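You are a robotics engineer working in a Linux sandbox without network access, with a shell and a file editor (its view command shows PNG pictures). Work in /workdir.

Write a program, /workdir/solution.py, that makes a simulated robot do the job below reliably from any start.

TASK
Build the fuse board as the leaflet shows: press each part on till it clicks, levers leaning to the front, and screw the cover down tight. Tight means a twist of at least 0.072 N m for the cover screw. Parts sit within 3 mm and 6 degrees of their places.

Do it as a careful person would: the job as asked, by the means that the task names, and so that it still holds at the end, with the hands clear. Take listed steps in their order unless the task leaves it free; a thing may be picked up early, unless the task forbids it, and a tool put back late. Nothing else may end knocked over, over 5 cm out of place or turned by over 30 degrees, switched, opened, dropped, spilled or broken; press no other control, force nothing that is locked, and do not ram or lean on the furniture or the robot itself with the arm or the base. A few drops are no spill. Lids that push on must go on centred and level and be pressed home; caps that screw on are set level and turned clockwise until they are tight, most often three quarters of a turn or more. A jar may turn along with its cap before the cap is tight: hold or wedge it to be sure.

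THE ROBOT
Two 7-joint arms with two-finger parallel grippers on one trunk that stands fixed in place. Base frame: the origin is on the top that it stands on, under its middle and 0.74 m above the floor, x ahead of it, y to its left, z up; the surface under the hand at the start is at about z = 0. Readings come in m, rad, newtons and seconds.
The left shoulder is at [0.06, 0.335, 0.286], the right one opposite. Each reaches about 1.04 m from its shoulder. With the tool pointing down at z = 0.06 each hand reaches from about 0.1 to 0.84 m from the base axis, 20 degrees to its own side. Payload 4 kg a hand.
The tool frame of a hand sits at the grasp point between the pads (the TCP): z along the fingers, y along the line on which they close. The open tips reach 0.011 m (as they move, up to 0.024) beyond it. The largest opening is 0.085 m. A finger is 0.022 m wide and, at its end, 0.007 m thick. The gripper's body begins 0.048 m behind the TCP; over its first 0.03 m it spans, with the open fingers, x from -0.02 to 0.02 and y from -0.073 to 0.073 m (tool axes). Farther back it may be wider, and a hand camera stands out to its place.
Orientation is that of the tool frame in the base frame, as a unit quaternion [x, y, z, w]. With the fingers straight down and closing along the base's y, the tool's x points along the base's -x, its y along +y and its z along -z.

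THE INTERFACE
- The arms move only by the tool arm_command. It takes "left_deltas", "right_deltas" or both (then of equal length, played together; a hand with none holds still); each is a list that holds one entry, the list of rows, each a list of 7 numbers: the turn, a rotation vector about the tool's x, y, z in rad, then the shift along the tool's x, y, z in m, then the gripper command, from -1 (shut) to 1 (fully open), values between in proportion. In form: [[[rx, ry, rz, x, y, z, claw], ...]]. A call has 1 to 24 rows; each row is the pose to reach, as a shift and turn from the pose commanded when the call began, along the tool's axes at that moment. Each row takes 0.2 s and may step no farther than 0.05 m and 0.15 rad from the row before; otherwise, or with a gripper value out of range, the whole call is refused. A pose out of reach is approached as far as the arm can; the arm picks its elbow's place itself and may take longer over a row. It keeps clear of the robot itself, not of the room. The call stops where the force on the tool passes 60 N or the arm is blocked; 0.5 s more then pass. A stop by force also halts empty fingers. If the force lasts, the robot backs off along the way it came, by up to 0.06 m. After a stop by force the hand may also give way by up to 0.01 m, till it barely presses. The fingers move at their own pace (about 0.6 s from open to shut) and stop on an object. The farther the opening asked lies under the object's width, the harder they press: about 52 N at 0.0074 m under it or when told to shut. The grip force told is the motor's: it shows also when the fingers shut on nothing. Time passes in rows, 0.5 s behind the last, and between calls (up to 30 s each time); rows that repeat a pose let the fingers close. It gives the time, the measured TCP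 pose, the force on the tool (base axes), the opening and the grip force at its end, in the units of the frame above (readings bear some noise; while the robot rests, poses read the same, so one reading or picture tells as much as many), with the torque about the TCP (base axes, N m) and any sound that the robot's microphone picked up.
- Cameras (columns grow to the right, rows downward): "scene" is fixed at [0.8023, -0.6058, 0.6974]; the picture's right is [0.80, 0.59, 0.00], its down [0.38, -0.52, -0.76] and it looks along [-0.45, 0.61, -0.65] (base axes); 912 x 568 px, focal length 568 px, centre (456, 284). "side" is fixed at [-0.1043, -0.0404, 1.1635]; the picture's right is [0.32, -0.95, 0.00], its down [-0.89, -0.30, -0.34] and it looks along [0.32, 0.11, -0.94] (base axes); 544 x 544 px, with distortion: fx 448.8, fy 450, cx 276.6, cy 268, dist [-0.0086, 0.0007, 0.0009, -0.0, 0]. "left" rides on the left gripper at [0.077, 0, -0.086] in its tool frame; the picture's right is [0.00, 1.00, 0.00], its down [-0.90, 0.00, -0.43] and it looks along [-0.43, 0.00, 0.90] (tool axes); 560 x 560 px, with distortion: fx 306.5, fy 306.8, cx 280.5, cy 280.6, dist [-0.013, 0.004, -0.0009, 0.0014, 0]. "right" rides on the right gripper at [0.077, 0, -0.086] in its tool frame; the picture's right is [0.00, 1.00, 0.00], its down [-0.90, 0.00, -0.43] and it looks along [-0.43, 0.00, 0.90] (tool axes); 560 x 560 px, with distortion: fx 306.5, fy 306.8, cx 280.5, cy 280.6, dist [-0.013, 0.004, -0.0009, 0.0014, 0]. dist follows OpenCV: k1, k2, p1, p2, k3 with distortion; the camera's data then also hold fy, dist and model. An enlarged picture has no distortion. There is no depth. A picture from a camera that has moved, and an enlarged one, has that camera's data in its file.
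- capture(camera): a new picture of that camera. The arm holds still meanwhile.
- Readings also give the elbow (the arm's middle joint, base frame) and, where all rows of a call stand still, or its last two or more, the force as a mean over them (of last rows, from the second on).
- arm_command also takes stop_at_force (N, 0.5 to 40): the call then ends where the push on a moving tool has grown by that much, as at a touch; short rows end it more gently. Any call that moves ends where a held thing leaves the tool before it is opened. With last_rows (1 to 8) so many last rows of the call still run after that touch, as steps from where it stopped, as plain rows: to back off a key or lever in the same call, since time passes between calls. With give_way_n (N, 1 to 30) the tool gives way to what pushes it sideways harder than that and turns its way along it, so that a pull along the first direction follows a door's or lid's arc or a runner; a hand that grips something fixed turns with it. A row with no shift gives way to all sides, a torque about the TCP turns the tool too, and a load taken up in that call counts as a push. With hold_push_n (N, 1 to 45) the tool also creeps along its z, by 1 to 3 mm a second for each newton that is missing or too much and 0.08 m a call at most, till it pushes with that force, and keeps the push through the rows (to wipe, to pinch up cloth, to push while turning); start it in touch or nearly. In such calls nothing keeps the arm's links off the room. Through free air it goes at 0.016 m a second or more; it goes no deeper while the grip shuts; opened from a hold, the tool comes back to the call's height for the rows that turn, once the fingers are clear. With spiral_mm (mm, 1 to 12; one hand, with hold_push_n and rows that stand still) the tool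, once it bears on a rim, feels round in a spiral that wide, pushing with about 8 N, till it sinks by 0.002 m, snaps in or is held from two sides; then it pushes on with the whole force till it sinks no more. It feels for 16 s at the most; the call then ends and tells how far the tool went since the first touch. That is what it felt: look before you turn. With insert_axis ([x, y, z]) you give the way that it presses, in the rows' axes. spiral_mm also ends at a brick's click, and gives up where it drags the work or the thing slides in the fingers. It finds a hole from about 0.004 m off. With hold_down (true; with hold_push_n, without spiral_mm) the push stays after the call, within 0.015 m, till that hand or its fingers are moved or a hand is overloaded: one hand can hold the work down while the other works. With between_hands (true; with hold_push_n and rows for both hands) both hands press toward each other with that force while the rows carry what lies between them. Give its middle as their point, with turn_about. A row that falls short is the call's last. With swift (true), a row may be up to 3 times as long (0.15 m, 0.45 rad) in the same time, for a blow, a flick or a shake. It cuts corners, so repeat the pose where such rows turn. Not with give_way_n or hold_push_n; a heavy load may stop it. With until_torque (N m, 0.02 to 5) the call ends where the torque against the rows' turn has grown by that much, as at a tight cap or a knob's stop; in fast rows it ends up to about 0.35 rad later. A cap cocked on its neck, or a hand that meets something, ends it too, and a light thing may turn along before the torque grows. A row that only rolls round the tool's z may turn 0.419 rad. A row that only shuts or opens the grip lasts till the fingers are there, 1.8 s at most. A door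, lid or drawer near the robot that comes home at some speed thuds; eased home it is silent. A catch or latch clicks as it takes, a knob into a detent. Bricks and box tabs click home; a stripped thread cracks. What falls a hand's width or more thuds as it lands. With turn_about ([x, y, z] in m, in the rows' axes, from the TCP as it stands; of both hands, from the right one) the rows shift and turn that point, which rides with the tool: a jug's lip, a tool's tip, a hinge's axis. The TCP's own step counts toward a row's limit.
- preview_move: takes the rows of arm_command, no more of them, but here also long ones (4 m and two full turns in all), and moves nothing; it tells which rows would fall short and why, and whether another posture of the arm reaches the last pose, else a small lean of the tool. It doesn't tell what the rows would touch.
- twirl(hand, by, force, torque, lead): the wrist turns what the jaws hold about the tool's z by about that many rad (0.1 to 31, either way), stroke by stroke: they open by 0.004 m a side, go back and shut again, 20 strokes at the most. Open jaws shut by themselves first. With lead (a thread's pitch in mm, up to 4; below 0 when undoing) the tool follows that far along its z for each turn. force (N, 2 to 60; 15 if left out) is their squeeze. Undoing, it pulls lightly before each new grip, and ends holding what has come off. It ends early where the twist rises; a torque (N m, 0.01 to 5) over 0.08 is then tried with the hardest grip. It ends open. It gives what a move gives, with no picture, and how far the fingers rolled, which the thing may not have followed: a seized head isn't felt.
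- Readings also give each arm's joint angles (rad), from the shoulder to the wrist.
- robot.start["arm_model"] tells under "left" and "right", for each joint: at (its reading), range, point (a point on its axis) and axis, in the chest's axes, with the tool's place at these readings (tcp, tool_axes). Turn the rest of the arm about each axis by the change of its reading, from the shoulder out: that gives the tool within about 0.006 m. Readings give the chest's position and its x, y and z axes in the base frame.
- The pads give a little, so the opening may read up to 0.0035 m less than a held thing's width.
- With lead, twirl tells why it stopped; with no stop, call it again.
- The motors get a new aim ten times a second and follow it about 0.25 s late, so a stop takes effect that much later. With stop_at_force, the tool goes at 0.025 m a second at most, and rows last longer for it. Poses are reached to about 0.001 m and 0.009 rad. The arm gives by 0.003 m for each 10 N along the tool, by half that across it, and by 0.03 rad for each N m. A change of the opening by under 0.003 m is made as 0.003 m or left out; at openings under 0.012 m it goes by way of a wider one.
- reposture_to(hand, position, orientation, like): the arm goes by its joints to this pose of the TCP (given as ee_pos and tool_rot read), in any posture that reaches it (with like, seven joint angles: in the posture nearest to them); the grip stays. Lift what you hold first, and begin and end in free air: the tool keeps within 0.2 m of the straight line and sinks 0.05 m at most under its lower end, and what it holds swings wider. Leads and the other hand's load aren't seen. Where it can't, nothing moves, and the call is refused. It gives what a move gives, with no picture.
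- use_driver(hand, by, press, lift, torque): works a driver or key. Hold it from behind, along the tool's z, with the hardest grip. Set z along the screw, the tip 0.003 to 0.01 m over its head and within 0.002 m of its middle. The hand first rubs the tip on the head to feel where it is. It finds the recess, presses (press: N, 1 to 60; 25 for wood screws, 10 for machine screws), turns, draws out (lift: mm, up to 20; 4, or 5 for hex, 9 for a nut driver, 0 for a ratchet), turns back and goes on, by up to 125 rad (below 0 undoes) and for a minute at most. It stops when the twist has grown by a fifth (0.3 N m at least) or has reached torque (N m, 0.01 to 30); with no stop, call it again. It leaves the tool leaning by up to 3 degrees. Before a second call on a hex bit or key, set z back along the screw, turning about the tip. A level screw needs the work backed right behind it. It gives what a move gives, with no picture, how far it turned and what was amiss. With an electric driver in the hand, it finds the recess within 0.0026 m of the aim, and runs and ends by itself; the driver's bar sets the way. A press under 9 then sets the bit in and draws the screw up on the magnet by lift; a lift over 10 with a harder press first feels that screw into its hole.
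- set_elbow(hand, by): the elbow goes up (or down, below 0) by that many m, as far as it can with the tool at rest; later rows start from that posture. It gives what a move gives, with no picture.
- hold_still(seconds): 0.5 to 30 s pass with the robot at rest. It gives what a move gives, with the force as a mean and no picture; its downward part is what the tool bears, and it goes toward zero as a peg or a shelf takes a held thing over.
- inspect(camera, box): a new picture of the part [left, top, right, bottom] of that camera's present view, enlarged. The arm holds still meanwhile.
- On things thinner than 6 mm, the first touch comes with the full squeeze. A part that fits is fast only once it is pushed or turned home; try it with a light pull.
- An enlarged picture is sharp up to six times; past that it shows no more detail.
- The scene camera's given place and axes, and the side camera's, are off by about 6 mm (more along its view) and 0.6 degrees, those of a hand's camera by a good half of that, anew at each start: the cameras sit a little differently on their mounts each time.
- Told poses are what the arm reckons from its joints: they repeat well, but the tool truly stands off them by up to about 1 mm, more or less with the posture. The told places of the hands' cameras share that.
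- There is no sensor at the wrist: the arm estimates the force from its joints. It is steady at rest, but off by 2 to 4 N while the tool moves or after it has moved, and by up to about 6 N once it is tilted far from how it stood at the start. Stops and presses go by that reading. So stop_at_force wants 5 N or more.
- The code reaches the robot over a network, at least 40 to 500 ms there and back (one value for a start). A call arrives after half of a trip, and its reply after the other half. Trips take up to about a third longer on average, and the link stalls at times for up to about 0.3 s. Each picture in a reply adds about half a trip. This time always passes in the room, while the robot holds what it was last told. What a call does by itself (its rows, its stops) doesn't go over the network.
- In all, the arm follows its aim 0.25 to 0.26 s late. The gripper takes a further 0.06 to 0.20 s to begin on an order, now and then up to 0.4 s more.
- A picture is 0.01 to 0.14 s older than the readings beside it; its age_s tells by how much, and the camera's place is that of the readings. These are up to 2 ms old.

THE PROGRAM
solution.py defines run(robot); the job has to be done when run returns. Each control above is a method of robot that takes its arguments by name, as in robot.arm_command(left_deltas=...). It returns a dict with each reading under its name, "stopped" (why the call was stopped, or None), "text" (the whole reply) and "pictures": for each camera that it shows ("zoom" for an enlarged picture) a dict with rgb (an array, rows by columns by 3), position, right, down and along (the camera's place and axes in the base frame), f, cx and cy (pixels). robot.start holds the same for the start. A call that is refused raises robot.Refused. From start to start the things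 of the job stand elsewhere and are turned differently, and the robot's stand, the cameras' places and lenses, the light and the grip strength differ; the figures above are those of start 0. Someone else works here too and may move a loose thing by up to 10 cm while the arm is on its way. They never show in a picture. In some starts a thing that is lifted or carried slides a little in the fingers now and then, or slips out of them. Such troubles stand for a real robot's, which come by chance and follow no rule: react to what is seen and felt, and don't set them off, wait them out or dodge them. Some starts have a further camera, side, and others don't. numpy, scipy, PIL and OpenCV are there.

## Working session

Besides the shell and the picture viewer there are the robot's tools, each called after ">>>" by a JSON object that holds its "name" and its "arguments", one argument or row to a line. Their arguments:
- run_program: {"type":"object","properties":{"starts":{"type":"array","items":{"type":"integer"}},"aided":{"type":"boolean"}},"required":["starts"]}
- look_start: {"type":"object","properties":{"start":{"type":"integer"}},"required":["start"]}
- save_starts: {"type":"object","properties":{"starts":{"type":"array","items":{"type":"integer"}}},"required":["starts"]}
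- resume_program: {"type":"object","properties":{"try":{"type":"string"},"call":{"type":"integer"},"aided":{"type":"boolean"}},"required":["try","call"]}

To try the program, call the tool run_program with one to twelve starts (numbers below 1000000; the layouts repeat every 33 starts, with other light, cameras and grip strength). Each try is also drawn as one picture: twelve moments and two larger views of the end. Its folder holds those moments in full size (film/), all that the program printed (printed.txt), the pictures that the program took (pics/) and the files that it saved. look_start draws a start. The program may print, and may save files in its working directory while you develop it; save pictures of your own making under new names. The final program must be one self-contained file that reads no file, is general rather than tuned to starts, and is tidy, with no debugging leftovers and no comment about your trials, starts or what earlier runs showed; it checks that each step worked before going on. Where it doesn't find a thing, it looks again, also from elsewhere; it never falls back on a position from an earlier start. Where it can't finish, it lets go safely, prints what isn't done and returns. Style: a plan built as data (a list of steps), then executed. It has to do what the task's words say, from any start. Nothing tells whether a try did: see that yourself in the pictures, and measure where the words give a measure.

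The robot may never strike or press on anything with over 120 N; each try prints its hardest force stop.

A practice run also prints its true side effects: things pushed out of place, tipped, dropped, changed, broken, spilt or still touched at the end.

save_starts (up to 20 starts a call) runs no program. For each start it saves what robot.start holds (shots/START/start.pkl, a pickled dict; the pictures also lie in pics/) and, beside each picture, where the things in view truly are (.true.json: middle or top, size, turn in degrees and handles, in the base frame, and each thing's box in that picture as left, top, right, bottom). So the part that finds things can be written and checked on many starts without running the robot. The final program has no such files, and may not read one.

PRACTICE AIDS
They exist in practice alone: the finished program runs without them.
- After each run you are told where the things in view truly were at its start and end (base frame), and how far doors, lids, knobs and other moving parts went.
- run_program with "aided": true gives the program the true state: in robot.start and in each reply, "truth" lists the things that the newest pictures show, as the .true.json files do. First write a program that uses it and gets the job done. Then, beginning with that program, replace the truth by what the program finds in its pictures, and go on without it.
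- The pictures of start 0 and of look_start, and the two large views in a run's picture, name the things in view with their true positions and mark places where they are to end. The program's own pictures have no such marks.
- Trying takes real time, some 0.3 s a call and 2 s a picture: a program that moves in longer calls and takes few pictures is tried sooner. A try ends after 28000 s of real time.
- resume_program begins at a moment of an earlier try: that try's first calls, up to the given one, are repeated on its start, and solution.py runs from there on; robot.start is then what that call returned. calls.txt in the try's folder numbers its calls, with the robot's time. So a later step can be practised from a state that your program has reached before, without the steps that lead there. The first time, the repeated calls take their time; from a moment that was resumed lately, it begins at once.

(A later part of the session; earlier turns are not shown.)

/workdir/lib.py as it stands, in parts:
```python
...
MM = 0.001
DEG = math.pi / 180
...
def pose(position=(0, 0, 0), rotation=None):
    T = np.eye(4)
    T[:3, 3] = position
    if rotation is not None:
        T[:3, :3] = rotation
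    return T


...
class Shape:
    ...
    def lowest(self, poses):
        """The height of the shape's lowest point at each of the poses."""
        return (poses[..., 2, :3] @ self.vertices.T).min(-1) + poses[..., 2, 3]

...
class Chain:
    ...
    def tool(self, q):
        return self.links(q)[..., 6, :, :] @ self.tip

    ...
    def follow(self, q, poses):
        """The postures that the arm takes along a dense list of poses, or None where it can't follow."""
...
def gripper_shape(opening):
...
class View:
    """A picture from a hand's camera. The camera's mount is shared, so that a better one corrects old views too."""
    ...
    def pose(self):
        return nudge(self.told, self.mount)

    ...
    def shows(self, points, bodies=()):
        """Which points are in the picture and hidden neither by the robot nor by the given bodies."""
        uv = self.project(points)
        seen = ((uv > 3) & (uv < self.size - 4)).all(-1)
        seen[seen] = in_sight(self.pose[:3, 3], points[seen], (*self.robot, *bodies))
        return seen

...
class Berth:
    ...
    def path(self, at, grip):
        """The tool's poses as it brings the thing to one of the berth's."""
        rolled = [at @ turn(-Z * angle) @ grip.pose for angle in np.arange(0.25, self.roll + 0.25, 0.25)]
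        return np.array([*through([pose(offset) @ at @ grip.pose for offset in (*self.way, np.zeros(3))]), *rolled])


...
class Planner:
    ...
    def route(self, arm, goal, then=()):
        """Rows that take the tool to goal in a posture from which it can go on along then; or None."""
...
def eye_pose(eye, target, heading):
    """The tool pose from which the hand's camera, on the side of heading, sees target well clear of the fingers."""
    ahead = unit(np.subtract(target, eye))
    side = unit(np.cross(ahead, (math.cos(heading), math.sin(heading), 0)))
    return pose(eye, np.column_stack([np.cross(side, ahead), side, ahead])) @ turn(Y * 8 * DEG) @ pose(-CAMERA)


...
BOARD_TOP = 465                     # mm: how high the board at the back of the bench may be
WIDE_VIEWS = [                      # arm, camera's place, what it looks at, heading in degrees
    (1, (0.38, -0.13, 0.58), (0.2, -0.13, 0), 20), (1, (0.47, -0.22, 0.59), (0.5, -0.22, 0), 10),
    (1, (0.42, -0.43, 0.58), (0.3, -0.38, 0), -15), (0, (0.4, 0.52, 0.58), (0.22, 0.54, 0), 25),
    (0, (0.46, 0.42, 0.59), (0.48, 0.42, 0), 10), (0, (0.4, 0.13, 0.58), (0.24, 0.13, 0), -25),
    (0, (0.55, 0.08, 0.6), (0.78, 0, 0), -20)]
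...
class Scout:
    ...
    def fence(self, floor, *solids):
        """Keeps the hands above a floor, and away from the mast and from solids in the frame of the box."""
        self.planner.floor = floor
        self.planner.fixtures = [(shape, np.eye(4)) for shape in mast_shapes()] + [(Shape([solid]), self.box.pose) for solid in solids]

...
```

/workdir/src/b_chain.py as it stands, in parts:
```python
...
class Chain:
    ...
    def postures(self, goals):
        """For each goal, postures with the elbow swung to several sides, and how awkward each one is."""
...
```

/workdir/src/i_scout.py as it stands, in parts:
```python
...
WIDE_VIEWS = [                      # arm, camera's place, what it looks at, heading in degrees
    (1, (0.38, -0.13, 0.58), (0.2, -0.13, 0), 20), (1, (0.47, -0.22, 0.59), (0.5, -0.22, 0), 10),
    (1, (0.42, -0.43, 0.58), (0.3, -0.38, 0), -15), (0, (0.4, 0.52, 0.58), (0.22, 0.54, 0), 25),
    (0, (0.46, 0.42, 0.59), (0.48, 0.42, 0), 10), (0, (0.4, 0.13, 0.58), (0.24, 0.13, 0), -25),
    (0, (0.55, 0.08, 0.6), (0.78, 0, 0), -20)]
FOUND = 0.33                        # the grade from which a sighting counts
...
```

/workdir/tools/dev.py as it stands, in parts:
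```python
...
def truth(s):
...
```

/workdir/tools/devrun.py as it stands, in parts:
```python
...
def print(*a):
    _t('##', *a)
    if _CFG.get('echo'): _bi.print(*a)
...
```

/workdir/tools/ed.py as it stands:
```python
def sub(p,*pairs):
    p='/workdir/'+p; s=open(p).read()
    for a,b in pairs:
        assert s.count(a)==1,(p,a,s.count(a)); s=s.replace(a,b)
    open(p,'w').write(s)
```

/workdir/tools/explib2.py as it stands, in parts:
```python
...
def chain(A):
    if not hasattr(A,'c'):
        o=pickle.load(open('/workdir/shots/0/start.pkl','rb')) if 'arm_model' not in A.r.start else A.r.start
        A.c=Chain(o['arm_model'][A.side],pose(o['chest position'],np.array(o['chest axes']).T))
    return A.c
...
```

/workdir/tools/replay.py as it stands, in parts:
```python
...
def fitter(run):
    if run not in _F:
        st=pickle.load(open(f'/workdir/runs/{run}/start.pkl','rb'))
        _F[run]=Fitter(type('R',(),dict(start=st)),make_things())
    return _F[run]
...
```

```bash
cd /workdir && sed -n 140,340p src/g_planner.py
```

```text
        room = min(wide.clearance(path, bodies, ROOMY).min(), shut.clearance(tool[None], bodies, ROOMY).min())
        if room < 2.5 * SNUG or not self.reaches(arm, path, thing):
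            return math.inf
        return 0.6 * (1 - room / ROOMY) ** 2 + arm.chain.burden(tool, thing.mass)

    def everyway(self, thing):
        """All (arm, grip, cost) that there are for a thing."""
        return [(arm, grip, grip.cost) for arm in self.arms for grip in thing.grips]

    def holds(self, thing, at, choices):
        """Those of the (arm, grip, cost) that can take a thing at a pose, about the best first."""
        queue = []
        for arm in self.arms:
            own = [(grip, cost) for who, grip, cost in choices if who is arm and from_above(at @ grip.pose)]
            tools = at @ np.array([grip.pose for grip, _ in own]).reshape(-1, 4, 4)
            queue += [(cost, id(arm), k, False, arm, own[k][0]) for cost, k in self.ranked(arm, tools, [cost for _, cost in own])]
        while queue:
            queue.sort()
            cost, *order, checked, arm, grip = queue.pop(0)
            if checked:
                yield arm, grip, cost
            elif np.isfinite(extra := self.fits(arm, thing, at, grip)):
                queue.append((cost + extra, *order, True, arm, grip))

    def docking(self, arm, thing, grip, berth):
        """The cost of bringing a thing in a grip to its berth, and the pose it then has; None where it can't be done."""
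        targets = np.array([T for T in berth.poses if (T @ grip.pose)[2, 2] < -math.cos(berth.lean)]).reshape(-1, 4, 4)
        bodies = self.bodies(thing)
        for cost, k in self.ranked(arm, targets @ grip.pose, 0.0):
            tool, path = targets[k] @ grip.pose, berth.path(targets[k], grip)
            if self.room(gripper_shape(grip.width), path, bodies, SNUG).min() < SNUG:
                continue
            if not berth.roll and self.room(gripper_shape(grip.width + SLACK), descent(tool), bodies, SNUG).min() < SNUG:
                continue
            if self.reaches(arm, path, thing, easy=berth.roll > 0):
                return cost + 5 * (1 + tool[2, 2]), targets[k]
        return None

    def finishers(self, thing, berth):
        """All (arm, grip, cost) with which a thing can go to its berth."""
        return [(arm, grip, grip.cost + found[0]) for arm in self.arms for grip in thing.grips
                if (found := self.docking(arm, thing, grip, berth))]

    def spots(self, thing, rest):
        """Free poses on the bench, as an array."""
        near = self.bodies(thing) + [arm.links(arm.q)[0] for arm in self.arms]
        places = grid(*(np.arange(low, high, 0.035) for low, high in BENCH.T), [0])
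        places = places[(places[:, :2] @ self.bench[:, :2].T + self.bench[:, 2]).max(1) < 0]
        places = places[np.min([shape.distance(apply(inv(T), places + 0.01 * Z)) for shape, T in near], axis=0) > 0.04]
        poses = np.array([pose(place) @ spun @ rest for place in places for spun in ROUND[::2]]).reshape(-1, 4, 4)
        corners = grid(*zip(thing.shape.low, thing.shape.high)) @ poses[:, :2, :3].transpose(0, 2, 1) + poses[:, None, :2, 3]
        return poses[(corners @ self.bench[:, :2].T + self.bench[:, 2]).max((1, 2)) < 0]

    def stopover(self, arm, thing, grip, takers, away_from=None):
        """A free pose on the bench at which an arm can leave a thing for one of the takers; or None."""
        poses, costs, bodies = [], [], self.bodies(thing)
        for rest in thing.rests:
            able = sorted((t for t in takers if from_above(rest @ t[1].pose)), key=lambda t: t[2] + 2.5 * (rest @ t[1].pose)[2, 2])
            if able and from_above(rest @ grip.pose):
                poses += list(spots := self.spots(thing, rest))
                costs += list(np.min([who.chain.postures(spots @ theirs.pose)[1].min(1) + cost for taker in self.arms
                                      for who, theirs, cost in [t for t in able if t[0] is taker][:2]], axis=0))
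        poses = np.array(poses).reshape(-1, 4, 4)
        costs = np.add(costs, 1.5 * np.linalg.norm(poses[:, :2, 3] - thing.pose[:2, 3], axis=1))
        if away_from is not None:
            costs[np.linalg.norm(poses[:, :3, 3] - away_from, axis=1) < thing.shape.radius + 0.17] = math.inf
        free = (poses[k] for _, k in self.ranked(arm, poses @ grip.pose, costs) if thing.shape.clearance(poses[k:k + 1], bodies, 0.025)[0] >= 0.025)
        return next((at for at in itertools.islice(free, 150)
                     if self.fits(arm, thing, at, grip) < 0.1 and next(self.holds(thing, at, takers), None)), None)

    def clearings(self, arm):
        """Poses of the tool, just above the bench, with room all round for what it holds; first the place that it came from."""
        thing, hand, bodies = arm.load, gripper_shape(FULL_OPENING), self.bodies(arm.load)
        tips = gripper_shape(arm.grip.width)
        places = self.spots(thing, UPRIGHT)
        if thing.seen:
            origin = apply(thing.seen.pose, thing.shape.middle) * (1, 1, 0)
            if np.linalg.norm(thing.middle[:2] - origin[:2]) < 0.03:
                yield raised(arm.pose, 3 * MM - tips.lowest(arm.pose))
            places = np.concatenate([places, pose(origin) @ np.array([turn(Z * yaw_of(thing.seen.pose)) @ spun for spun in ROUND[::6]])])
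        tools = raised(places @ turn(X * math.pi), tips.high[2] + 3 * MM)
        ranks = self.ranked(arm, tools, 3 * np.linalg.norm(tools[:, :2, 3] - arm.pose[:2, 3], axis=1))
        for margin, (_, k) in itertools.product((0.04, 0.008), ranks):
            load = tools[k] @ inv(arm.grip.pose)
            load = raised(load, -thing.shape.lowest(load))
            if min(2 * hand.clearance(tools[k:k + 1], bodies, margin)[0], thing.shape.clearance(load[None], bodies, margin)[0]) >= margin:
                if self.reaches(arm, descent(tools[k]), thing):
                    yield tools[k]

    def passers(self, thing, finishers):
        """All (arm, grip, cost) with which a thing can be set down for one of the finishers; failing those, handed to one."""
        rests = [rest for rest in thing.rests if any(from_above(rest @ grip.pose) for _, grip, _ in finishers)]
        return [hold for hold in self.everyway(thing) if any(from_above(rest @ hold[1].pose) for rest in rests)] \
            or [(arm, grip, cost) for arm, grip, cost in self.everyway(thing)
                if any(who is not arm and self.compatible(grip, theirs, 4 * SNUG) for who, theirs, _ in finishers)]

    @staticmethod
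    def compatible(one, two, room):
        """Whether each of two hands can come to its grip on a thing, and leave it, while the other one holds."""
        return all(gripper_shape(moving.ready).clearance(advance(moving.pose), [(gripper_shape(still.width), still.pose)], room).min() >= room
                   for moving, still in ((one, two), (two, one)))

    def meeting(self, giver, thing, grip, takers):
        """How the other arm can take a thing over in the air in one of the takers' grips; or None."""
        taker, hand = self.other(giver), gripper_shape(grip.ready)
        options = [(theirs, cost) for who, theirs, cost in sorted(takers, key=lambda t: t[2])
                   if who is taker and self.compatible(grip, theirs, 4 * SNUG)][:4]
        if not options:
            return None
        count, bodies = 1500, self.bodies(thing)
        poses = np.tile(np.eye(4), (count, 1, 1))
        poses[:, :3, :3], poses[:, :3, 3] = Rotation.random(count, self.random).as_matrix(), self.random.uniform(*MEETING_ROOM, (count, 3))
        poses = poses @ pose(-thing.shape.middle)
        poses = poses[(poses @ grip.pose)[:, 2, 2] < -0.1]
        costs = giver.chain.postures(poses @ grip.pose)[1].min(1) + 2.5 * (poses @ grip.pose)[:, 2, 2] + 3 * poses[:, 2, 3]
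        costs += self.box.shape.beyond(apply(inv(self.box.pose), poses[:, :3, 3] * (1, 1, 0))) < 0.04
        ranks = sorted((cost, k, i) for i, (theirs, own) in enumerate(options)
                       for cost, k in self.ranked(taker, poses @ theirs.pose, costs + own))
        for _, k, i in ranks[:60]:
            theirs = options[i][0]
            leaving, coming = advance(poses[k] @ grip.pose)[::-1], advance(poses[k] @ theirs.pose)
            if min(self.room(shape, at, bodies, 0.04).min() for shape, at in
                   ((hand, leaving), (gripper_shape(theirs.ready), coming), (thing.shape, poses[k:k + 1]))) < 0.04:
                continue
            if (along := self.stance(giver, leaving, bodies + [(gripper_shape(theirs.width), coming[-1])])) is not None:
                if self.stance(taker, coming, bodies + giver.links(along[0], PADDING) + [(hand, leaving[0])]) is not None:
                    return Meeting(poses[k], theirs)
        return None

    def first_holds(self, thing, finishers):
        """Arms and grips to take a thing with, the best first: those that can finish, or pass it on to one that can."""
        direct = list(itertools.islice(self.holds(thing, thing.pose, finishers), 4))
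        every = (self.holds(thing, thing.pose, [(arm, grip, grip.cost + DETOUR) for grip in thing.grips]) for arm in self.arms)
        hopeless = []
        for arm, grip, cost in heapq.merge(*(itertools.islice(holds, 6) for holds in every), key=lambda hold: hold[2]):
            while direct and direct[0][2] < cost + DETOUR / 2:
                yield direct.pop(0)[:2]
            if self.meeting(arm, thing, grip, finishers) or self.stopover(arm, thing, grip, finishers) is not None:
                yield arm, grip
            else:
                hopeless.append((arm, grip))
        yield from [hold[:2] for hold in direct] + hopeless

    def blocker(self, thing):
        """A loose part that keeps the hands from a thing, or None."""
        near = [other for other in self.things if other.loose and other.part and other is not thing and other.pose is not None]
        for other in sorted(near, key=lambda other: np.linalg.norm(other.middle - thing.middle) - other.shape.radius)[:4]:
            without = Planner(self.arms, self.box, [kept for kept in self.things if kept is not other], self.fixtures)
            if next(without.holds(thing, thing.pose, self.everyway(thing)), None):
                return other
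        return None

    # ------------------------------------------------------------ routes

    def route(self, arm, goal, then=()):
        """Rows that take the tool to goal in a posture from which it can go on along then; or None."""
        chain, hand = arm.chain, gripper_shape(round(max(arm.opening, arm.claw)))
        moving = [(hand, np.eye(4))] + ([(arm.load.shape, inv(arm.grip.pose))] if arm.load else [])
        bodies = self.bodies(arm.load) + self.other(arm).bodies(PADDING)
        postures, costs = (values[0] for values in chain.postures(goal[None]))
        ends = (chain.settle(postures[k], goal) for k in np.argsort(costs + 0.04 * ((postures - arm.q) ** 2).sum(1)) if np.isfinite(costs[k]))
        ends = list(itertools.islice((end for end in ends if chain.follow(end, np.array([goal, *then])) is not None), 3))

        def above(T, level):
            """The pose, if any, straight above T at which all that moves is as high as level."""
            short = level - min(shape.lowest(T @ at) for shape, at in moving)
            return [raised(T, short)] if short > 0.01 else []

        def lifted(q, level, aside=(0, 0)):
            for T in above(chain.tool(q), level):
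                along = chain.follow(q, line(chain.tool(q), shift(*aside) @ T, 0.04))
                yield q - 0.3 * np.eye(7)[1] * chain.signs if along is None else along[-1]

        def candidates():
            for level in (0.0, 0.13, 0.2, 0.3, 0.44):
                yield straight([arm.pose, *above(arm.pose, level), *above(goal, level), goal])
                for end in ends:
                    yield sweep(chain, [arm.q, *lifted(arm.q, level), *lifted(end, level), end])
            for end in ends * 20:
                first, last = (lifted(q, self.random.uniform(0.1, 0.35), self.random.normal(0, 0.06, 2)) for q in (arm.q, end))
                detour = [(arm.q + end + arm.parked) / 3 + self.random.normal(0, 0.4, 7)][:self.random.integers(2)]
                yield sweep(chain, [arm.q, *first, *detour, *last, end])

        def crowding(path):
            """A cost for passing close to things; infinite where it is too close."""
            rooms = np.min([self.room(shape, path @ at, bodies, ROOMY) for shape, at in moving], axis=0)
            wanted = np.minimum(*(min(room, 4 * MM) - 2 * MM + 0.2 * np.linalg.norm((path - T)[:, :3] * (0.05, 0.05, 0.05, 1), axis=(1, 2))
                                  for T, room in ((arm.pose, rooms[0]), (goal, max(rooms[-1], 0)))))
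            return math.inf if np.any(rooms < np.minimum(wanted, wanted / 2).clip(max=6 * MM)) else 3 * (np.minimum(wanted, ROOMY) - rooms).max().clip(0) / ROOMY

        best, least = None, math.inf
        for tried, path in enumerate(candidates()):
            if least < costs.min() + 0.5 + 0.05 * tried:
                break
            cost = 0.003 * len(path) + crowding(path)
            if cost < least and (along := chain.follow(arm.q, np.array([*path, *then]))) is not None:
                if (cost := cost + chain.strain(along[len(path) - 1])) < least and self.links_clear(arm, along[1::2], bodies, 8 * MM):
                    best, least = path[1::2], cost
        return best
```

```bash
cd /workdir && cat src/f_arm.py; cat tools/dev.py | head -20; cat tmp/d4.py
```

```text
# ---------------------------------------------------------------- one arm of the robot

ROW_SHIFT, ROW_TURN = 0.042, 0.13
CALL_SHIFT, CALL_TURN = 0.45, 1.5   # beyond these, the rows of one call get too inexact
PARKED = np.array([12 * DEG, 0.25, 0, 1.0, 0, 1.3, 0])
PADDING = 12                        # mm round an arm's links, out of which the robot keeps its other arm
GIVE = 0.3 * MM                     # how far the arm gives for each newton


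class Snag(Exception):
    """Something went otherwise than planned; the step can be taken up again from how things now stand."""


class Stuck(Exception):
    """The job can't be finished."""


class Arm:
    def __init__(self, robot, side):
        self.robot, self.side = robot, side
        start = robot.start
        self.chain = Chain(start["arm_model"][side], pose(start["chest position"], np.array(start["chest axes"]).T))
        self.shapes = {padding: link_shapes(self.chain, padding) for padding in (0, PADDING)}
        self.outward = np.sign(self.chain.shoulder[1])
        self.parked = PARKED * self.chain.signs * np.where(np.arange(7) == 0, self.outward, 1)
        self.mount = np.zeros(6)
        self.load = self.grip = None
        self.errand, self.shunned = None, []    # where it was last sent; and (pose, cost) where that went wrong
        self.claw, self.heard = FULL_OPENING, ""
        self.read(start)
        self.lens = start["pictures"][side]
        axes = np.column_stack([self.lens[name] for name in ("right", "down", "along")])
        self.camera = inv(self.pose) @ pose(self.lens["position"], Rotation.from_matrix(axes).as_matrix())

    def read(self, reply):
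        self.pose = pose(reply[self.side + "_ee_pos"], Rotation.from_quat(reply[self.side + "_tool_rot"]).as_matrix())
        self.q = np.array(reply[self.side + "_joint angles"])
        self.force, self.torque = np.array(reply[self.side + "_ft_force"]), np.array(reply[self.side + "_wrist_torque"])
        self.opening, self.squeeze = reply[self.side + "_opening"] / MM, reply[self.side + "_gripper_force"]
        self.heard += str(reply.get("heard") or "")
        if self.load:
            self.load.pose = self.pose @ inv(self.grip.pose)
        return reply

    def call(self, control, **arguments):
        try:
            return self.read(getattr(self.robot, control)(**arguments))
        except self.robot.Refused as refusal:
            raise Snag(f"{control} was refused: {refusal}") from refusal

    def hold(self, thing, grip):
        self.load, self.grip = thing, grip
        if thing:
            thing.pose = self.pose @ inv(grip.pose)

    @property
    def pads(self):
        """The tool's frame, moved to where the pads hold."""
        return self.pose @ shift(z=(fingertip(self.grip.width) - 8) * MM)

    def grips(self, grip):
        """Whether the fingers press on something that is as wide as a grip."""
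        return self.squeeze > 8 and -4.5 < self.opening - grip.width < 3

    def links(self, q, padding=0):
        """The arm's links as bodies, for one posture or for many."""
        frames = self.chain.links(q)
        return list(zip(self.shapes[padding], (np.eye(4), *(frames[..., joint, :, :] for joint in (1, 3, 5)))))

    def bodies(self, padding=0):
        return [(gripper_shape(round(np.clip(self.opening, 0, FULL_OPENING))), self.pose), *self.links(self.q, padding)]

    def step(self, steps, **options):
        """One call, with a row for each step from the present aim. Tells why it was stopped on the way, if it was."""
        rows = np.array([[*rotvec(step), *step[:3, 3], 2 * self.claw / FULL_OPENING - 1] for step in steps])
        return self.call("arm_command", **{self.side + "_deltas": [rows.tolist()]}, **options)["stopped"]

    def play(self, poses, **options):
        """The same through any number of poses."""
        stopped, poses = None, list(poses)
        while poses and not stopped:
            poses[:1] = line(self.pose, poses[0], ROW_SHIFT + 3 * MM, ROW_TURN + 0.008)
            near = list(itertools.takewhile(lambda T: np.all(np.less(gap(self.pose, T), (CALL_SHIFT, CALL_TURN))), poses[:24]))
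            stopped = self.step(inv(self.pose) @ np.array(near), **options)
            if not stopped and np.any(np.greater(gap(self.pose, near[-1]), (0.02, 0.1))):
                stopped = "it fell short"
            poses = poses[len(near):]
        return stopped

    def run(self, poses):
        """A move through free air, which has to arrive."""
        for rows in (poses, poses[-1:]):
            if stopped := self.play(rows):
                raise Snag(f"the {self.side} arm was stopped: {stopped}")
            if np.all(np.less(gap(self.pose, poses[-1]), (4 * MM, 0.04))):
                return
        raise Snag(f"the {self.side} arm fell short")

    def trim(self, goal):
        """Works off what the joints' friction leaves of a move, unless something is in the way."""
        resting = self.force
        for _ in range(4):
            if np.abs(self.pose - goal)[:2, 3].max() > 0.35 * MM and np.linalg.norm(self.force - resting) < 5:
                self.play([goal])

    def go(self, goal, step=0.025):
        self.run(line(self.pose, goal, step))

    def feel(self, goal, force, step=4 * MM):
        """Moves toward goal slowly. Tells whether the tool met something on the way."""
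        return bool(self.play(line(self.pose, goal, step), stop_at_force=force))

    def bear(self, push, resting, place=None):
        """Shifts the aim so that the force on the tool, over what it read at rest, comes nearer to a push straight down on a place."""
        stray = 0 if place is None else (self.pose[:3, 3] - place) * (1, 1, 0)
        self.play([pose((self.force - resting - push * Z) * GIVE - 0.7 * stray) @ self.pose])

    def ease(self, resting):
        """Lets a downward push go, without leaving the place."""
        for _ in range(6):
            if self.force[2] - resting[2] > 4:
                self.bear(0, resting)

    def seek(self, force, width):
        """Presses straight down, and feels round in a spiral where it doesn't sink."""
        self.play([self.pose] * 2, hold_push_n=force, spiral_mm=width, insert_axis=(-self.pose[2, :3]).tolist())

    def roll(self, angle, **options):
        """Turns the load clockwise about its own z, as seen from above."""
        angles = np.linspace(0, angle, math.ceil(abs(angle) / 0.14) + 1)[1:]
        return self.step([inv(self.grip.pose) @ turn(-Z * each) @ self.grip.pose for each in angles], **options)

    def rise(self, height):
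        """Goes straight up, also from where it presses on something."""
        self.play(line(self.pose, raised(self.pose, height), 0.015))

    def set_claw(self, opening):
        self.claw = min(opening, FULL_OPENING)
        self.play([self.pose] * 2)

    def reposture(self, goal, posture):
        self.call("reposture_to", hand=self.side, position=goal[:3, 3].tolist(), like=posture.tolist(),
                  orientation=Rotation.from_matrix(goal[:3, :3]).as_quat().tolist())

    def picture(self, point=None, span=0.0):
        """A new picture of the hand's camera: whole, or enlarged to a span on each side of a point."""
        if point is None:
            return self.robot.capture(camera=self.side)["pictures"][self.side]
        whole = View(self.lens, self.pose @ self.camera, self.mount)
        half = np.clip(span / whole.grain(point), whole.size / 12, whole.size / 2)
        middle = np.clip(whole.project(point), half, whole.size - half)
        return self.robot.inspect(camera=self.side, box=[round(v) for v in (*middle - half, *middle + half)])["pictures"]["zoom"]
import sys,os,pickle,json,glob,time
sys.path[:0]=['/workdir','/workdir/tools']
os.environ['OMP_NUM_THREADS']=os.environ['OPENBLAS_NUM_THREADS']='1'
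os.system('python /workdir/tools/build.py')
from lib import *
from mont import mont
np.set_printoptions(precision=2,suppress=True,linewidth=180)
RUNS={int(d.split('start')[1]):d for d in glob.glob('/workdir/runs/01[78]_start*')}
def load(s):
    L=pickle.load(open(RUNS[s]+'/log.pkl','rb'));return L[0]['start'],{l['tag']:l for l in L[1:]}
def truth(s):
    th={}
    ts=[t for f in glob.glob(f'/workdir/shots/{s}/pics/*.true.json') for t in json.load(open(f))['things']]
    if s in RUNS: ts+=[t for l in load(s)[1].values() for t in l['truth']]
    for t in ts:
        n=t['name']
        if n=='leaflet' and t['centre'][0]>0.8: continue
        if n=='cover screw': th.setdefault(n,{})[tuple(t['centre'])]=t
        else: th[n]=t
    return th
import sys; sys.path.insert(0,'/workdir/tools')
from replay import *
import replay,re
for run in sys.argv[1:]:
    L=open(f'/workdir/runs/{run}/trace.txt').read().split('\n'); cals=[i for i,l in enumerate(L) if ' cal ' in l]
    n1=sum('  look' in l for l in L[:cals[0]]); n2=sum('  look' in l for l in L[:cals[1]])
    V=[at(run,n)[1:] for n in range(n2)]; T={}
    T=at(run,n2)[3]; ref=at(run,n2)[0]; refbox=ref.box.pose; refm=[a.mount.copy() for a in ref.arms]; refp={t.name:t.pose for t in ref.planner.things}
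    f=fitter(run); S=f.scout
    for t in f.planner.things: t.pose=t.seen=None
    for a in f.arms: a.mount[:]=0
    f.planner.bench=None; S.fence(0.45)
    def sweep():
        shots,boxes=[],[]
        for (a,v,_),w in zip(V[:n1],WIDE_VIEWS):
            shots.append((a,v,np.array(w[2])))
            if S.find([f.box],[(v,np.array(w[2]),0.32)],[v]): boxes.append(f.box.seen)
        S.note(f.box,max(boxes,key=lambda s:s.grade*s.shown)); print(' box0',(f.box.pose-refbox)[:2,3]*1000,end=' '); return shots
    S.sweep=sweep; S.circle=lambda:[(a,v) for a,v,_ in V[n1+1:]]; f.pilot.overlook=lambda *a:V[n1][0]; S.look=lambda a:V[n1][1]
    miss=[]; S.search=lambda t,*a:miss.append(t.name)
    t0=time.time(); S.survey()
    print(run,'%.0fs'%(time.time()-t0),(f.box.pose-refbox)[:2,3]*1000,[np.abs(a.mount-m).max().round(4) for a,m in zip(f.arms,refm)],'missing',miss,'leaf %.2f'%f.things['leaflet'].seen.grade,apply(inv(f.box.pose),apply(f.things['leaflet'].pose,f.things['leaflet'].shape.vertices))[:,1].max().round(3),
      [(t.name,(np.linalg.norm((t.middle-tru(T,t.name))[:2])*1000).round()) for t in f.planner.things if t.seen and tru(T,t.name) is not None and t.name!='leaflet' and np.linalg.norm((t.middle-tru(T,t.name))[:2])>0.004],'min %.2f'%min(t.seen.grade for t in f.planner.things if t.seen),flush=True)
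```

```bash
cd /workdir && cat > tmp/d7.py <<'E'
import sys; sys.path.insert(0,'/workdir/tools')
from replay import *
f=fitter('046_start11')
for a in f.arms: a.q=a.parked.copy(); a.pose=a.chain.tool(a.q); a.opening=85
f.scout.fence(BOARD_TOP*MM-0.01)
for i,eye,tg,h in WIDE_VIEWS:
    T=eye_pose(eye,tg,h*DEG); a=f.arms[i]
    print(i,eye,T[:3,3]*1000,'lowest %.0f'%(gripper_shape(85).lowest(T)*1000), f.planner.route(a,T) is not None)
print([ (a.pose[:3,3], gripper_shape(85).lowest(a.pose)) for a in f.arms])
E
python tmp/d7.py; grep -n "BOARD_TOP" src/*.py
```

```text
1 (0.38, -0.13, 0.58) [ 294.21 -152.89  506.23] lowest 489 False
1 (0.47, -0.22, 0.59) [ 411.65 -231.18  491.03] lowest 478 True
1 (0.42, -0.43, 0.58) [ 339.92 -406.09  500.37] lowest 487 False
0 (0.4, 0.52, 0.58) [316.37 494.51 504.63] lowest 485 False
0 (0.46, 0.42, 0.59) [399.98 408.83 492.03] lowest 479 True
0 (0.4, 0.13, 0.58) [318.72 157.99 502.96] lowest 485 False
0 (0.55, 0.08, 0.6) [528.13  88.66 486.99] lowest 473 True
[(array([0.62, 0.45, 0.54]), np.float64(0.5216644778505262)), (array([ 0.62, -0.45,  0.54]), np.float64(0.5216936202038386))]
src/i_scout.py:5:BOARD_TOP = 465                     # mm: how high the board at the back of the bench may be
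src/i_scout.py:94:            arm.rise(max(BOARD_TOP * MM + 0.035 - arm.pose[2, 3], 0))
src/i_scout.py:95:        self.fence(BOARD_TOP * MM - 0.01)
src/i_scout.py:118:        self.fence(0.11, board := block("", both(1500), (420, 620), (0, BOARD_TOP)), block("", both(350), (190, 420), (0, 280)))
```

```bash
cd /workdir && cat src/b_chain.py | sed -n 1,118p; cat >> tmp/d7.py <<'E'
for i,eye,tg,h in WIDE_VIEWS:
    T=eye_pose(eye,tg,h*DEG); a=f.arms[i]
    P,c=(v[0] for v in a.chain.postures(T[None])); k=np.argmin(c); print(i,eye,c[k],P[k],T[:3,2])
E
python tmp/d7.py | tail -7
```

```text
# ---------------------------------------------------------------- kinematics of one arm

SWIVELS = np.array([0, 20, -20, 40, -40, 60, -60, 80, -80]) * DEG
LIMIT_MARGIN = 0.06
EASY_TORQUE = 30                    # N m that the shoulder bears with ease


def spin(axis, angles):
    """Rotation matrices about one axis, for an array of angles."""
    K = np.cross(np.eye(3), axis)
    angles = np.asarray(angles)[..., None, None]
    return np.eye(3) + np.sin(angles) * K + (1 - np.cos(angles)) * K @ K


def wrap(angles):
    return (angles + math.pi) % (2 * math.pi) - math.pi


def ball_joint(R):
    """The angles about z, y and z that make up R."""
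    return np.stack([np.arctan2(R[..., 1, 2], R[..., 0, 2]), np.arccos(np.clip(R[..., 2, 2], -1, 1)),
                     np.arctan2(R[..., 2, 1], -R[..., 2, 0])], -1)


class Chain:
    """The joints of an arm, re-based on the upright posture in which all of them read zero."""

    def __init__(self, model, chest):
        self.limits = np.array(model["range"])
        self.points, self.axes = apply(chest, model["point"]), unit(model["axis"]) @ chest[:3, :3].T
        self.tip = chest @ pose(model["tcp"], Rotation.from_matrix(np.array(model["tool_axes"]).T).as_matrix())
        upright = self.links(-np.array(model["at"]))
        self.points = np.array([apply(T, p) for T, p in zip(upright, self.points)])
        self.axes = np.array([T[:3, :3] @ a for T, a in zip(upright, self.axes)])
        self.tip = upright[6] @ self.tip
        self.signs = np.sign(self.axes[np.arange(7), [2, 1, 2, 1, 2, 1, 2]])
        self.shoulder = np.array([*self.points[0, :2], self.points[1, 2]])
        self.upper, self.fore, self.hand = np.diff([*self.points[[1, 3, 5], 2], self.tip[2, 3]])

    def links(self, q):
        """How each link is displaced from the upright posture."""
        T = np.tile(np.eye(4), (*q.shape, 1, 1))
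        for i, (point, axis) in enumerate(zip(self.points, self.axes)):
            R = spin(axis, q[..., i])
            T[..., i, :3, :3], T[..., i, :3, 3] = R, point - R @ point
            if i:
                T[..., i, :, :] = T[..., i - 1, :, :] @ T[..., i, :, :]
        return T

    def tool(self, q):
        return self.links(q)[..., 6, :, :] @ self.tip

    def step(self, q, goal):
        """The least joint motion that takes the tool to a nearby goal."""
        links = self.links(q)
        T = links[..., 6, :, :] @ self.tip
        axes = np.einsum("...ijk,ik->...ij", links[..., :3, :3], self.axes)
        points = np.einsum("...ijk,ik->...ij", links[..., :3, :3], self.points) + links[..., :3, 3]
        J = np.concatenate([np.cross(axes, T[..., None, :3, 3] - points), axes], -1)
        error = np.concatenate([goal[..., :3, 3] - T[..., :3, 3],
                                np.cross(T[..., :3, :3], goal[..., :3, :3], axis=-2).sum(-1) / 2], -1)
        return q + (J @ np.linalg.solve(np.swapaxes(J, -1, -2) @ J + 1e-5 * np.eye(6), error[..., None]))[..., 0]

    def room(self, q):
        """How far the joint nearest to its end is from it."""
        return np.minimum(q - self.limits[:, 0], self.limits[:, 1] - q).min(-1)

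    def follow(self, q, poses):
        """The postures that the arm takes along a dense list of poses, or None where it can't follow."""
        postures = []
        for T in poses:
            ahead = self.step(self.step(q, T), T)
            if np.abs(ahead - q).max() > 0.45 or self.room(ahead) < min(LIMIT_MARGIN, self.room(q) - 1e-3):
                return None
            postures.append(q := ahead)
        postures = np.array(postures)
        return postures if np.abs(self.tool(postures) - poses).max() < 2e-3 else None

    def postures(self, goals):
        """For each goal, postures with the elbow swung to several sides, and how awkward each one is."""
        R = goals[:, None, :3, :3] @ self.tip[:3, :3].T
        reach = goals[:, None, :3, 3] - self.hand * goals[:, None, :3, 2] - self.shoulder
        length = np.linalg.norm(reach, axis=-1, keepdims=True)
        ahead = reach / length
        side = unit(np.cross(Z, ahead))
        out = np.cos(SWIVELS)[:, None] * np.cross(ahead, side) + np.sin(SWIVELS)[:, None] * side
        rise = np.clip((self.upper ** 2 + length ** 2 - self.fore ** 2) / (2 * self.upper * length), -1, 1)
        upper = rise * ahead + np.sqrt(1 - rise ** 2) * out
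        hinge = np.cross(out, ahead)
        frame = np.stack([np.cross(hinge, upper), hinge, upper], -1)
        bend = np.arccos(np.clip((length ** 2 - self.upper ** 2 - self.fore ** 2) / (2 * self.upper * self.fore), -1, 1))
        wrist = np.swapaxes(frame @ spin(Y, bend[..., 0]), -1, -2) @ R
        q = np.concatenate([ball_joint(frame), np.broadcast_to(bend, (*frame.shape[:2], 1)), ball_joint(wrist)], -1)
        for joint in (1, 5):
            flipped = q.copy()
            flipped[..., joint] *= -1
            flipped[..., [joint - 1, joint + 1]] += math.pi
            q = np.concatenate([q, flipped], 1)
        q = wrap(q * self.signs)
        return q, np.where((self.room(q) > 2 * LIMIT_MARGIN) & (bend[..., 0] > 0.3), self.strain(q), np.inf)

    def strain(self, q):
        """A cost for joints near their ends, for a twisted upper arm or forearm, and for a long or sideways reach."""
        room = np.minimum(q - self.limits[:, 0], self.limits[:, 1] - q)
        return (4 * (np.clip(0.5 - room, 0, None) ** 2).sum(-1) + 0.4 * q[..., 2] ** 2 + 0.15 * q[..., 4] ** 2
                + 2 * np.clip(1 - q[..., 3], 0, None) ** 2 + np.clip(np.abs(q[..., 0]) - 0.9, 0, None) ** 2)

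    def burden(self, T, mass):
        """A cost for a pose of the tool at which the shoulder can barely hold up the arm and a load."""
        wrist, tool = (np.linalg.norm((point - self.shoulder)[:2]) for point in (T[:3, 3] - self.hand * T[:3, 2], T[:3, 3]))
        return max(0, (30 * wrist + (10.4 + 9.8 * mass) * tool - EASY_TORQUE) / 1.5) ** 2

    def settle(self, q, goal):
        for _ in range(4):
            q = self.step(q, goal)
        return q
1 (0.38, -0.13, 0.58) inf [ 0.51  0.08 -0.    1.15 -0.14  2.03 -0.21] [-0.17  0.05 -0.98]
1 (0.47, -0.22, 0.59) 0.06403787519169576 [ 0.3   0.01  0.    1.27  0.03  1.67 -0.12] [ 0.19  0.02 -0.98]
1 (0.42, -0.43, 0.58) inf [-0.29  0.04 -0.    1.2  -0.03  1.98  0.02] [-0.07  0.05 -1.  ]
0 (0.4, 0.52, 0.58) inf [-0.41  0.1   0.    1.14  0.17  2.02  0.03] [-0.17  0.09 -0.98]
0 (0.46, 0.42, 0.59) 0.08699605622780393 [-0.24 -0.01  0.    1.29 -0.02  1.69  0.06] [ 0.17  0.02 -0.99]
0 (0.4, 0.13, 0.58) inf [ 0.47  0.1   0.    1.13 -0.13  2.01 -0.08] [-0.14 -0.06 -0.99]
0 (0.55, 0.08, 0.6) 0.0015808463279166963 [ 0.53  0.15  0.    1.25  0.1   1.22 -0.19] [ 0.47 -0.17 -0.87]
```

```bash
cd /workdir && cat > tmp/d7.py <<'E'
import sys; sys.path.insert(0,'/workdir/tools')
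from replay import *
f=fitter('046_start11')
for a in f.arms: a.q=a.parked.copy(); a.pose=a.chain.tool(a.q); a.opening=85
f.scout.fence(BOARD_TOP*MM-0.01)
a=f.arms[1]
for ex in (0.3,0.34,0.38,0.42,0.46,0.5):
  for tx in (0.2,0.25,0.3):
    for ez in (0.56,0.58):
        T=eye_pose((ex,-0.13,ez),(tx,-0.13,0),20*DEG)
        P,c=(v[0] for v in a.chain.postures(T[None])); k=np.argmin(np.abs(P[:9,2]))
        v=View(a.lens,T@a.camera,np.zeros(6),[(gripper_shape(85),T)])
        xs=np.arange(-0.2,1,0.01); s=v.shows(np.array([(x,-0.13,0.02) for x in xs]))
        print(ex,tx,ez,'j6 %.2f'%P[k,5],'low %.0f'%(gripper_shape(85).lowest(T)*1000),'sees x %.2f..%.2f'%(xs[s].min(),xs[s].max()))
E
python tmp/d7.py
```

```text
0.3 0.2 0.56 j6 1.95 low 462 sees x -0.20..0.45
0.3 0.2 0.58 j6 2.00 low 482 sees x -0.20..0.46
0.3 0.25 0.56 j6 1.96 low 457 sees x -0.20..0.51
0.3 0.25 0.58 j6 1.91 low 477 sees x -0.20..0.51
0.3 0.3 0.56 j6 1.85 low 452 sees x -0.20..0.56
0.3 0.3 0.58 j6 2.00 low 472 sees x -0.20..0.57
0.34 0.2 0.56 j6 1.89 low 465 sees x -0.20..0.45
0.34 0.2 0.58 j6 2.00 low 485 sees x -0.20..0.46
0.34 0.25 0.56 j6 1.93 low 461 sees x -0.20..0.50
0.34 0.25 0.58 j6 1.98 low 481 sees x -0.20..0.51
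0.34 0.3 0.56 j6 1.83 low 456 sees x -0.20..0.56
0.34 0.3 0.58 j6 1.88 low 476 sees x -0.20..0.57
0.38 0.2 0.56 j6 1.98 low 469 sees x -0.20..0.46
0.38 0.2 0.58 j6 2.03 low 489 sees x -0.20..0.47
0.38 0.25 0.56 j6 1.89 low 465 sees x -0.20..0.50
0.38 0.25 0.58 j6 1.95 low 484 sees x -0.20..0.51
0.38 0.3 0.56 j6 1.81 low 460 sees x -0.20..0.55
0.38 0.3 0.58 j6 1.89 low 480 sees x -0.20..0.56
0.42 0.2 0.56 j6 2.07 low 473 sees x -0.20..0.46
0.42 0.2 0.58 j6 2.13 low 493 sees x -0.20..0.47
0.42 0.25 0.56 j6 1.98 low 468 sees x -0.20..0.51
0.42 0.25 0.58 j6 2.04 low 488 sees x -0.20..0.52
0.42 0.3 0.56 j6 1.88 low 464 sees x -0.20..0.55
0.42 0.3 0.58 j6 1.94 low 483 sees x -0.20..0.56
0.46 0.2 0.56 j6 2.18 low 477 sees x -0.20..0.47
0.46 0.2 0.58 j6 2.24 low 496 sees x -0.20..0.48
0.46 0.25 0.56 j6 2.09 low 472 sees x -0.20..0.51
0.46 0.25 0.58 j6 2.15 low 492 sees x -0.20..0.52
0.46 0.3 0.56 j6 1.99 low 467 sees x -0.20..0.56
0.46 0.3 0.58 j6 2.05 low 487 sees x -0.20..0.56
0.5 0.2 0.56 j6 2.32 low 481 sees x -0.20..0.48
0.5 0.2 0.58 j6 2.40 low 500 sees x -0.20..0.49
0.5 0.25 0.56 j6 2.22 low 476 sees x -0.20..0.52
0.5 0.25 0.58 j6 2.30 low 496 sees x -0.20..0.53
0.5 0.3 0.56 j6 2.12 low 471 sees x -0.20..0.56
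0.5 0.3 0.58 j6 2.19 low 491 sees x -0.20..0.57
```

```bash
cd /workdir && cat > tmp/d7.py <<'E'
import sys; sys.path.insert(0,'/workdir/tools')
from replay import *
f=fitter('046_start11')
for a in f.arms: a.q=a.parked.copy(); a.pose=a.chain.tool(a.q); a.opening=85
f.scout.fence(BOARD_TOP*MM-0.01)
W=[ (1, (0.35, -0.11, 0.572), (0.28, -0.1, 0), 15), (1, (0.47, -0.22, 0.59), (0.5, -0.22, 0), 10),
    (1, (0.38, -0.41, 0.572), (0.3, -0.38, 0), -15), (0, (0.36, 0.52, 0.572), (0.28, 0.53, 0), 25),
    (0, (0.46, 0.42, 0.59), (0.48, 0.42, 0), 10), (0, (0.35, 0.16, 0.572), (0.28, 0.15, 0), -20),
    (0, (0.55, 0.08, 0.6), (0.78, 0, 0), -20)]
V=[]
for i,eye,tg,h in W:
    T=eye_pose(eye,tg,h*DEG); a=f.arms[i]
    P,c=(v[0] for v in a.chain.postures(T[None])); k=np.argmin(c)
    r=f.planner.route(a,T)
    print(i,eye,'%.2f'%c[k],P[k],'low %.0f'%(gripper_shape(85).lowest(T)*1000),r is not None and len(r))
    V.append((View(a.lens,T@a.camera,np.zeros(6),[(gripper_shape(85),T)]),np.array(tg)))
    if r is not None and 0: a.q=a.chain.follow(a.q,r)[-1]; a.pose=T
import collections
cnt=collections.Counter(); pts=[]
for s in range(33):
    for n,t in truth(s).items():
        if n in('cover screw','leaflet') or 'centre' not in t: continue
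        c=np.array(t['centre']); ring=c+np.array([(0,0,0),(.04,0,0),(-.04,0,0),(0,.04,0),(0,-.04,0)])
        k=sum(v.shows(ring).all() and np.abs(c-tg)[:2].max()<0.32 for v,tg in V); cnt[k]+=1
        if k==0: print(s,n,c)
print(cnt)
E
python tmp/d7.py
```

```text
1 (0.35, -0.11, 0.572) 0.28 [ 0.72 -0.04 -0.    1.33 -0.03  1.8  -0.47] low 470 13
1 (0.47, -0.22, 0.59) 0.06 [ 0.3   0.01  0.    1.27  0.03  1.67 -0.12] low 478 9
1 (0.38, -0.41, 0.572) 0.44 [-0.25 -0.11  0.    1.38 -0.02  1.88 -0.01] low 475 9
0 (0.36, 0.52, 0.572) 0.32 [-0.54 -0.07  0.    1.36  0.07  1.82  0.13] low 470 10
0 (0.46, 0.42, 0.59) 0.09 [-0.24 -0.01  0.    1.29 -0.02  1.69  0.06] low 479 7
0 (0.35, 0.16, 0.572) 0.30 [ 0.54 -0.12  0.    1.4  -0.05  1.82 -0.21] low 469 12
0 (0.55, 0.08, 0.6) 0.00 [ 0.53  0.15  0.    1.25  0.1   1.22 -0.19] low 473 10
17 busbar [-0.05  0.41  0.01]
Counter({np.int64(3): 244, np.int64(2): 115, np.int64(4): 75, np.int64(1): 22, np.int64(0): 1})
```

```bash
cd /workdir && python - <<'E'
import sys; sys.path.insert(0,'tools')
from ed import sub
sub('src/i_scout.py',('''    (1, (0.38, -0.13, 0.58), (0.2, -0.13, 0), 20), (1, (0.47, -0.22, 0.59), (0.5, -0.22, 0), 10),
    (1, (0.42, -0.43, 0.58), (0.3, -0.38, 0), -15), (0, (0.4, 0.52, 0.58), (0.22, 0.54, 0), 25),
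    (0, (0.46, 0.42, 0.59), (0.48, 0.42, 0), 10), (0, (0.4, 0.13, 0.58), (0.24, 0.13, 0), -25),
''','''    (1, (0.35, -0.11, 0.572), (0.28, -0.1, 0), 15), (1, (0.47, -0.22, 0.59), (0.5, -0.22, 0), 10),
    (1, (0.37, -0.41, 0.572), (0.3, -0.38, 0), -15), (0, (0.36, 0.52, 0.572), (0.28, 0.53, 0), 25),
    (0, (0.46, 0.42, 0.59), (0.48, 0.42, 0), 10), (0, (0.35, 0.16, 0.572), (0.28, 0.15, 0), -20),
'''))
E
cat src/c_shapes.py | sed -n 1,108p; for d in runs/03[3-9]_* runs/04*; do echo -n "$(basename $d):$(ls $d/views 2>/dev/null | wc -l) "; done
```

```text
# ---------------------------------------------------------------- the shapes of the things, in mm

PITCH = 18
RAIL_Y = -10
SCREW_X = 123
HOLDER_X = 22
TRAY_X, TRAY_Y = 58, 66
SLOTS = {"dark": (-90, 1), "green": (-72, 1), "yellow": (-54, 1), "grey": (-36, 1), "blue": (-18, 1),
         "purple": (0, 1), "black": (27, 2), "orange": (54, 1), "red": (81, 2)}


def box_shape():
    """The open box: x to the right, y to the back, the origin on the bench between the two screw posts."""
    solids = [block("grey", both(140), both(95), (0, 5)), block("", both(105), both(17.4, RAIL_Y), (14, 15))]
    for k, tray in ((-1, "green"), (1, "blue")):
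        x = k * TRAY_X
        solids += [block("", both(140), (k * 95, k * 92), (0, 46.3)), block("", (k * 140, k * 137), both(95), (0, 46.3)),
                   hull("dark", block("", (k * 100, k * 107), both(17.4, RAIL_Y), (5, 29)),
                        block("", (k * 101.3, k * 107), both(17.4, RAIL_Y), (5, 31))),
                   block("dark", both(47.7, x), both(11.7, TRAY_Y), (0, 30.5)),
                   block("", both(7, k * SCREW_X), both(7), (0, 56)),
                   rod("brass", k * SCREW_X, 0, 7, (56, 74), 12), rod("", k * SCREW_X, 0, 3.3, (60, 74.05), 8)]
        for j in (-1, 1):
            solids += [block(tray, both(47.7, x), (TRAY_Y + j * 11.7, TRAY_Y + j * 9), (30.5, 36.3)),
                       block(tray, (x + j * 47.7, x + j * 45), both(11.7, TRAY_Y), (30.5, 36.3)),
                       hull("", block("", (k * 140, k * 128), (j * 95, j * 83), (0, 70.5)),
                            block("", (k * 137, k * 131), (j * 92, j * 86), (0, 74)))]
    solids += [block("dark", both(4.8, x), both(5.8, -62), (0, 51.5)) for x in (-67, 13)]
    solids += [block(colour, both(width * PITCH / 2 - 0.7, x), (33, 51), (0, 5.1)) for colour, (x, width) in SLOTS.items()]
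    solids += [block("line", both(0.5, (i - 5.5) * PITCH), (-85, 33), (0, 5.05)) for i in range(12)]
    return Shape(solids)


def module_shape(colour):
    """A module that stands on its feet, its lever leaning to -y."""
    width = SLOTS[colour][1]
    half, body = width * PITCH / 2 - 0.2, "dark" if colour == "dark" else "white"
    solids = [block(body, both(half), both(41), (6, 50)), block(body, both(half), both(22.5), (6, 72))]
    for k in (-1, 1):
        solids.append(hull(body, block("", both(half), (k * 17.8, k * 41), (3, 7)),
                           block("", both(half - 1.2), (k * 20.4, k * 39.9), (0, 3))))
    for x in (np.arange(width) - (width - 1) / 2) * PITCH:
        solids += [rod("hole", x, -31, 3.9, (40, 50.05), 8), rod("steel", x, 32, 3.1, (40, 50.3), 8)]
    if colour == "orange":
        solids.append(block(colour, both(half - 1.1), (-20.7, 10.9), (70, 74.3)))
    elif colour != "dark":
        solids += [block(colour, both(half - 0.9), (-21.6, 11 if colour != "black" else 1), (70, 72.2)),
                   prism(colour, both(half - 2), [(-12, 72), (1, 72), (-17, 82), (-12, 82)])]
    return Shape(solids)


def bar_shape(colour):
    return Shape([hull(colour, block("", both(44), both(8), (1.2, 16)), block("", both(42.8), both(6.8), (0, 1))),
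                  block("brass", both(41), both(4.6), (5, 24)), *(rod("steel", x, 0, 3.1, (20, 24.7), 8) for x in range(-35, 36, 10))])


def busbar_shape():
    solids = [block("cream", both(54), (-14.7, -5), (0, 19))]
    for x in (np.arange(6) - 2.5) * PITCH:
        solids += [block("copper", both(3.5, x), (-6, 14.5), (7.5, 9)), rod("copper", x, 11, 2.3, (0, 8), 6)]
    return Shape(solids)


def cover_shape():
    solids = [block("", both(99.4), (-74, -40), (35, 37.1)),
              ("yellow", np.array([(x, y, z) for x, y in ((-17.7, 42), (17.7, 42), (0, 73)) for z in (35, 37.1)]) * MM)]
    for k in (-1, 1):
        solids += [block("white", both(144.5), (k * 99.5, RAIL_Y + k * 26), (34, 37)),
                   block("white", (k * 144.5, k * 102.5), both(99.5), (34, 37)),
                   block("white", (k * 144.5, k * 141.5), both(99.5), (0, 37)),
                   block("white", both(144.5), (k * 99.5, k * 96.5), (0, 37)),
                   block("", both(103.6), (RAIL_Y + k * 24.9, RAIL_Y + k * 27.8), (37, 50)),
                   block("", (k * 103.6, k * 101.3), both(27.8, RAIL_Y), (37, 50)),
                   rod("hole", k * SCREW_X, 0, 3.4, (35, 37.05), 12)]
    return Shape(solids)


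def screw_shape():
    return Shape([rod("metal", 0, 0, 2.45, (0, 16), 12), rod("metal", 0, 0, (4.4, 4.4, 3.5), (15.5, 18.2, 20), 16)])


def disc_shape(radius):
    return Shape([rod("", 0, 0, radius, (-0.1, 0), 16)])


def holder_shape(screws=()):
    """The wooden block in which the screws wait, with their heads as marks."""
    return Shape([block("timber", both(40), both(18), (0, 15)), *(rod("steel", x, 0, 4.5, (23, 26), 8) for x in screws)])


def driver_shape():
    """The screwdriver, from its tip up along z."""
    handle = [rod("green", 0, 0, (8.5, 12.9, 12.9), (102, 105.5, 127), 20), rod("dark", 0, 0, (12.9, 16.2, 16.7), (127, 146, 188), 20),
              rod("green", 0, 0, (16.7, 16.1, 13, 7), (188, 197.5, 202.5, 204.5), 20)]
    return Shape([rod("hole", 0, 0, (0.6, 2.9, 2.9), (0, 3, 13.5), 8), rod("steel", 0, 0, 3, (13.5, 103), 12),
                  *((colour, points * (0.95, 1, 1)) for colour, points in handle)])


def leaflet_shape():
    """The leaning card with its lower edge on the x axis."""
    return Shape([prism("paper", both(210), [(0, 0), (1, 0), (153, 265), (154, 265)])])


def leaflet_bulk():
    """The card together with the stand behind it."""
    return Shape([prism("", both(212), [(-2, 0), (195, 0), (151, 267), (195, 267)])])
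033_start0:61 034_start0:11 035_start0:13 036_start0:13 037_start0:13 038_start0:7 039_start0:21 040_start0:14 041_start0:35 042_start0:224 042_start1:96 042_start16:197 042_start2:205 043_start1:40 043_start10:213 043_start13:204 043_start14:214 043_start16:279 043_start22:155 043_start4:230 043_start6:214 044_start4:22 045_start4:25 046_start11:72 046_start12:170 046_start22:253 046_start3:205 046_start5:208 046_start7:212 046_start8:118 046_start9:168 
```

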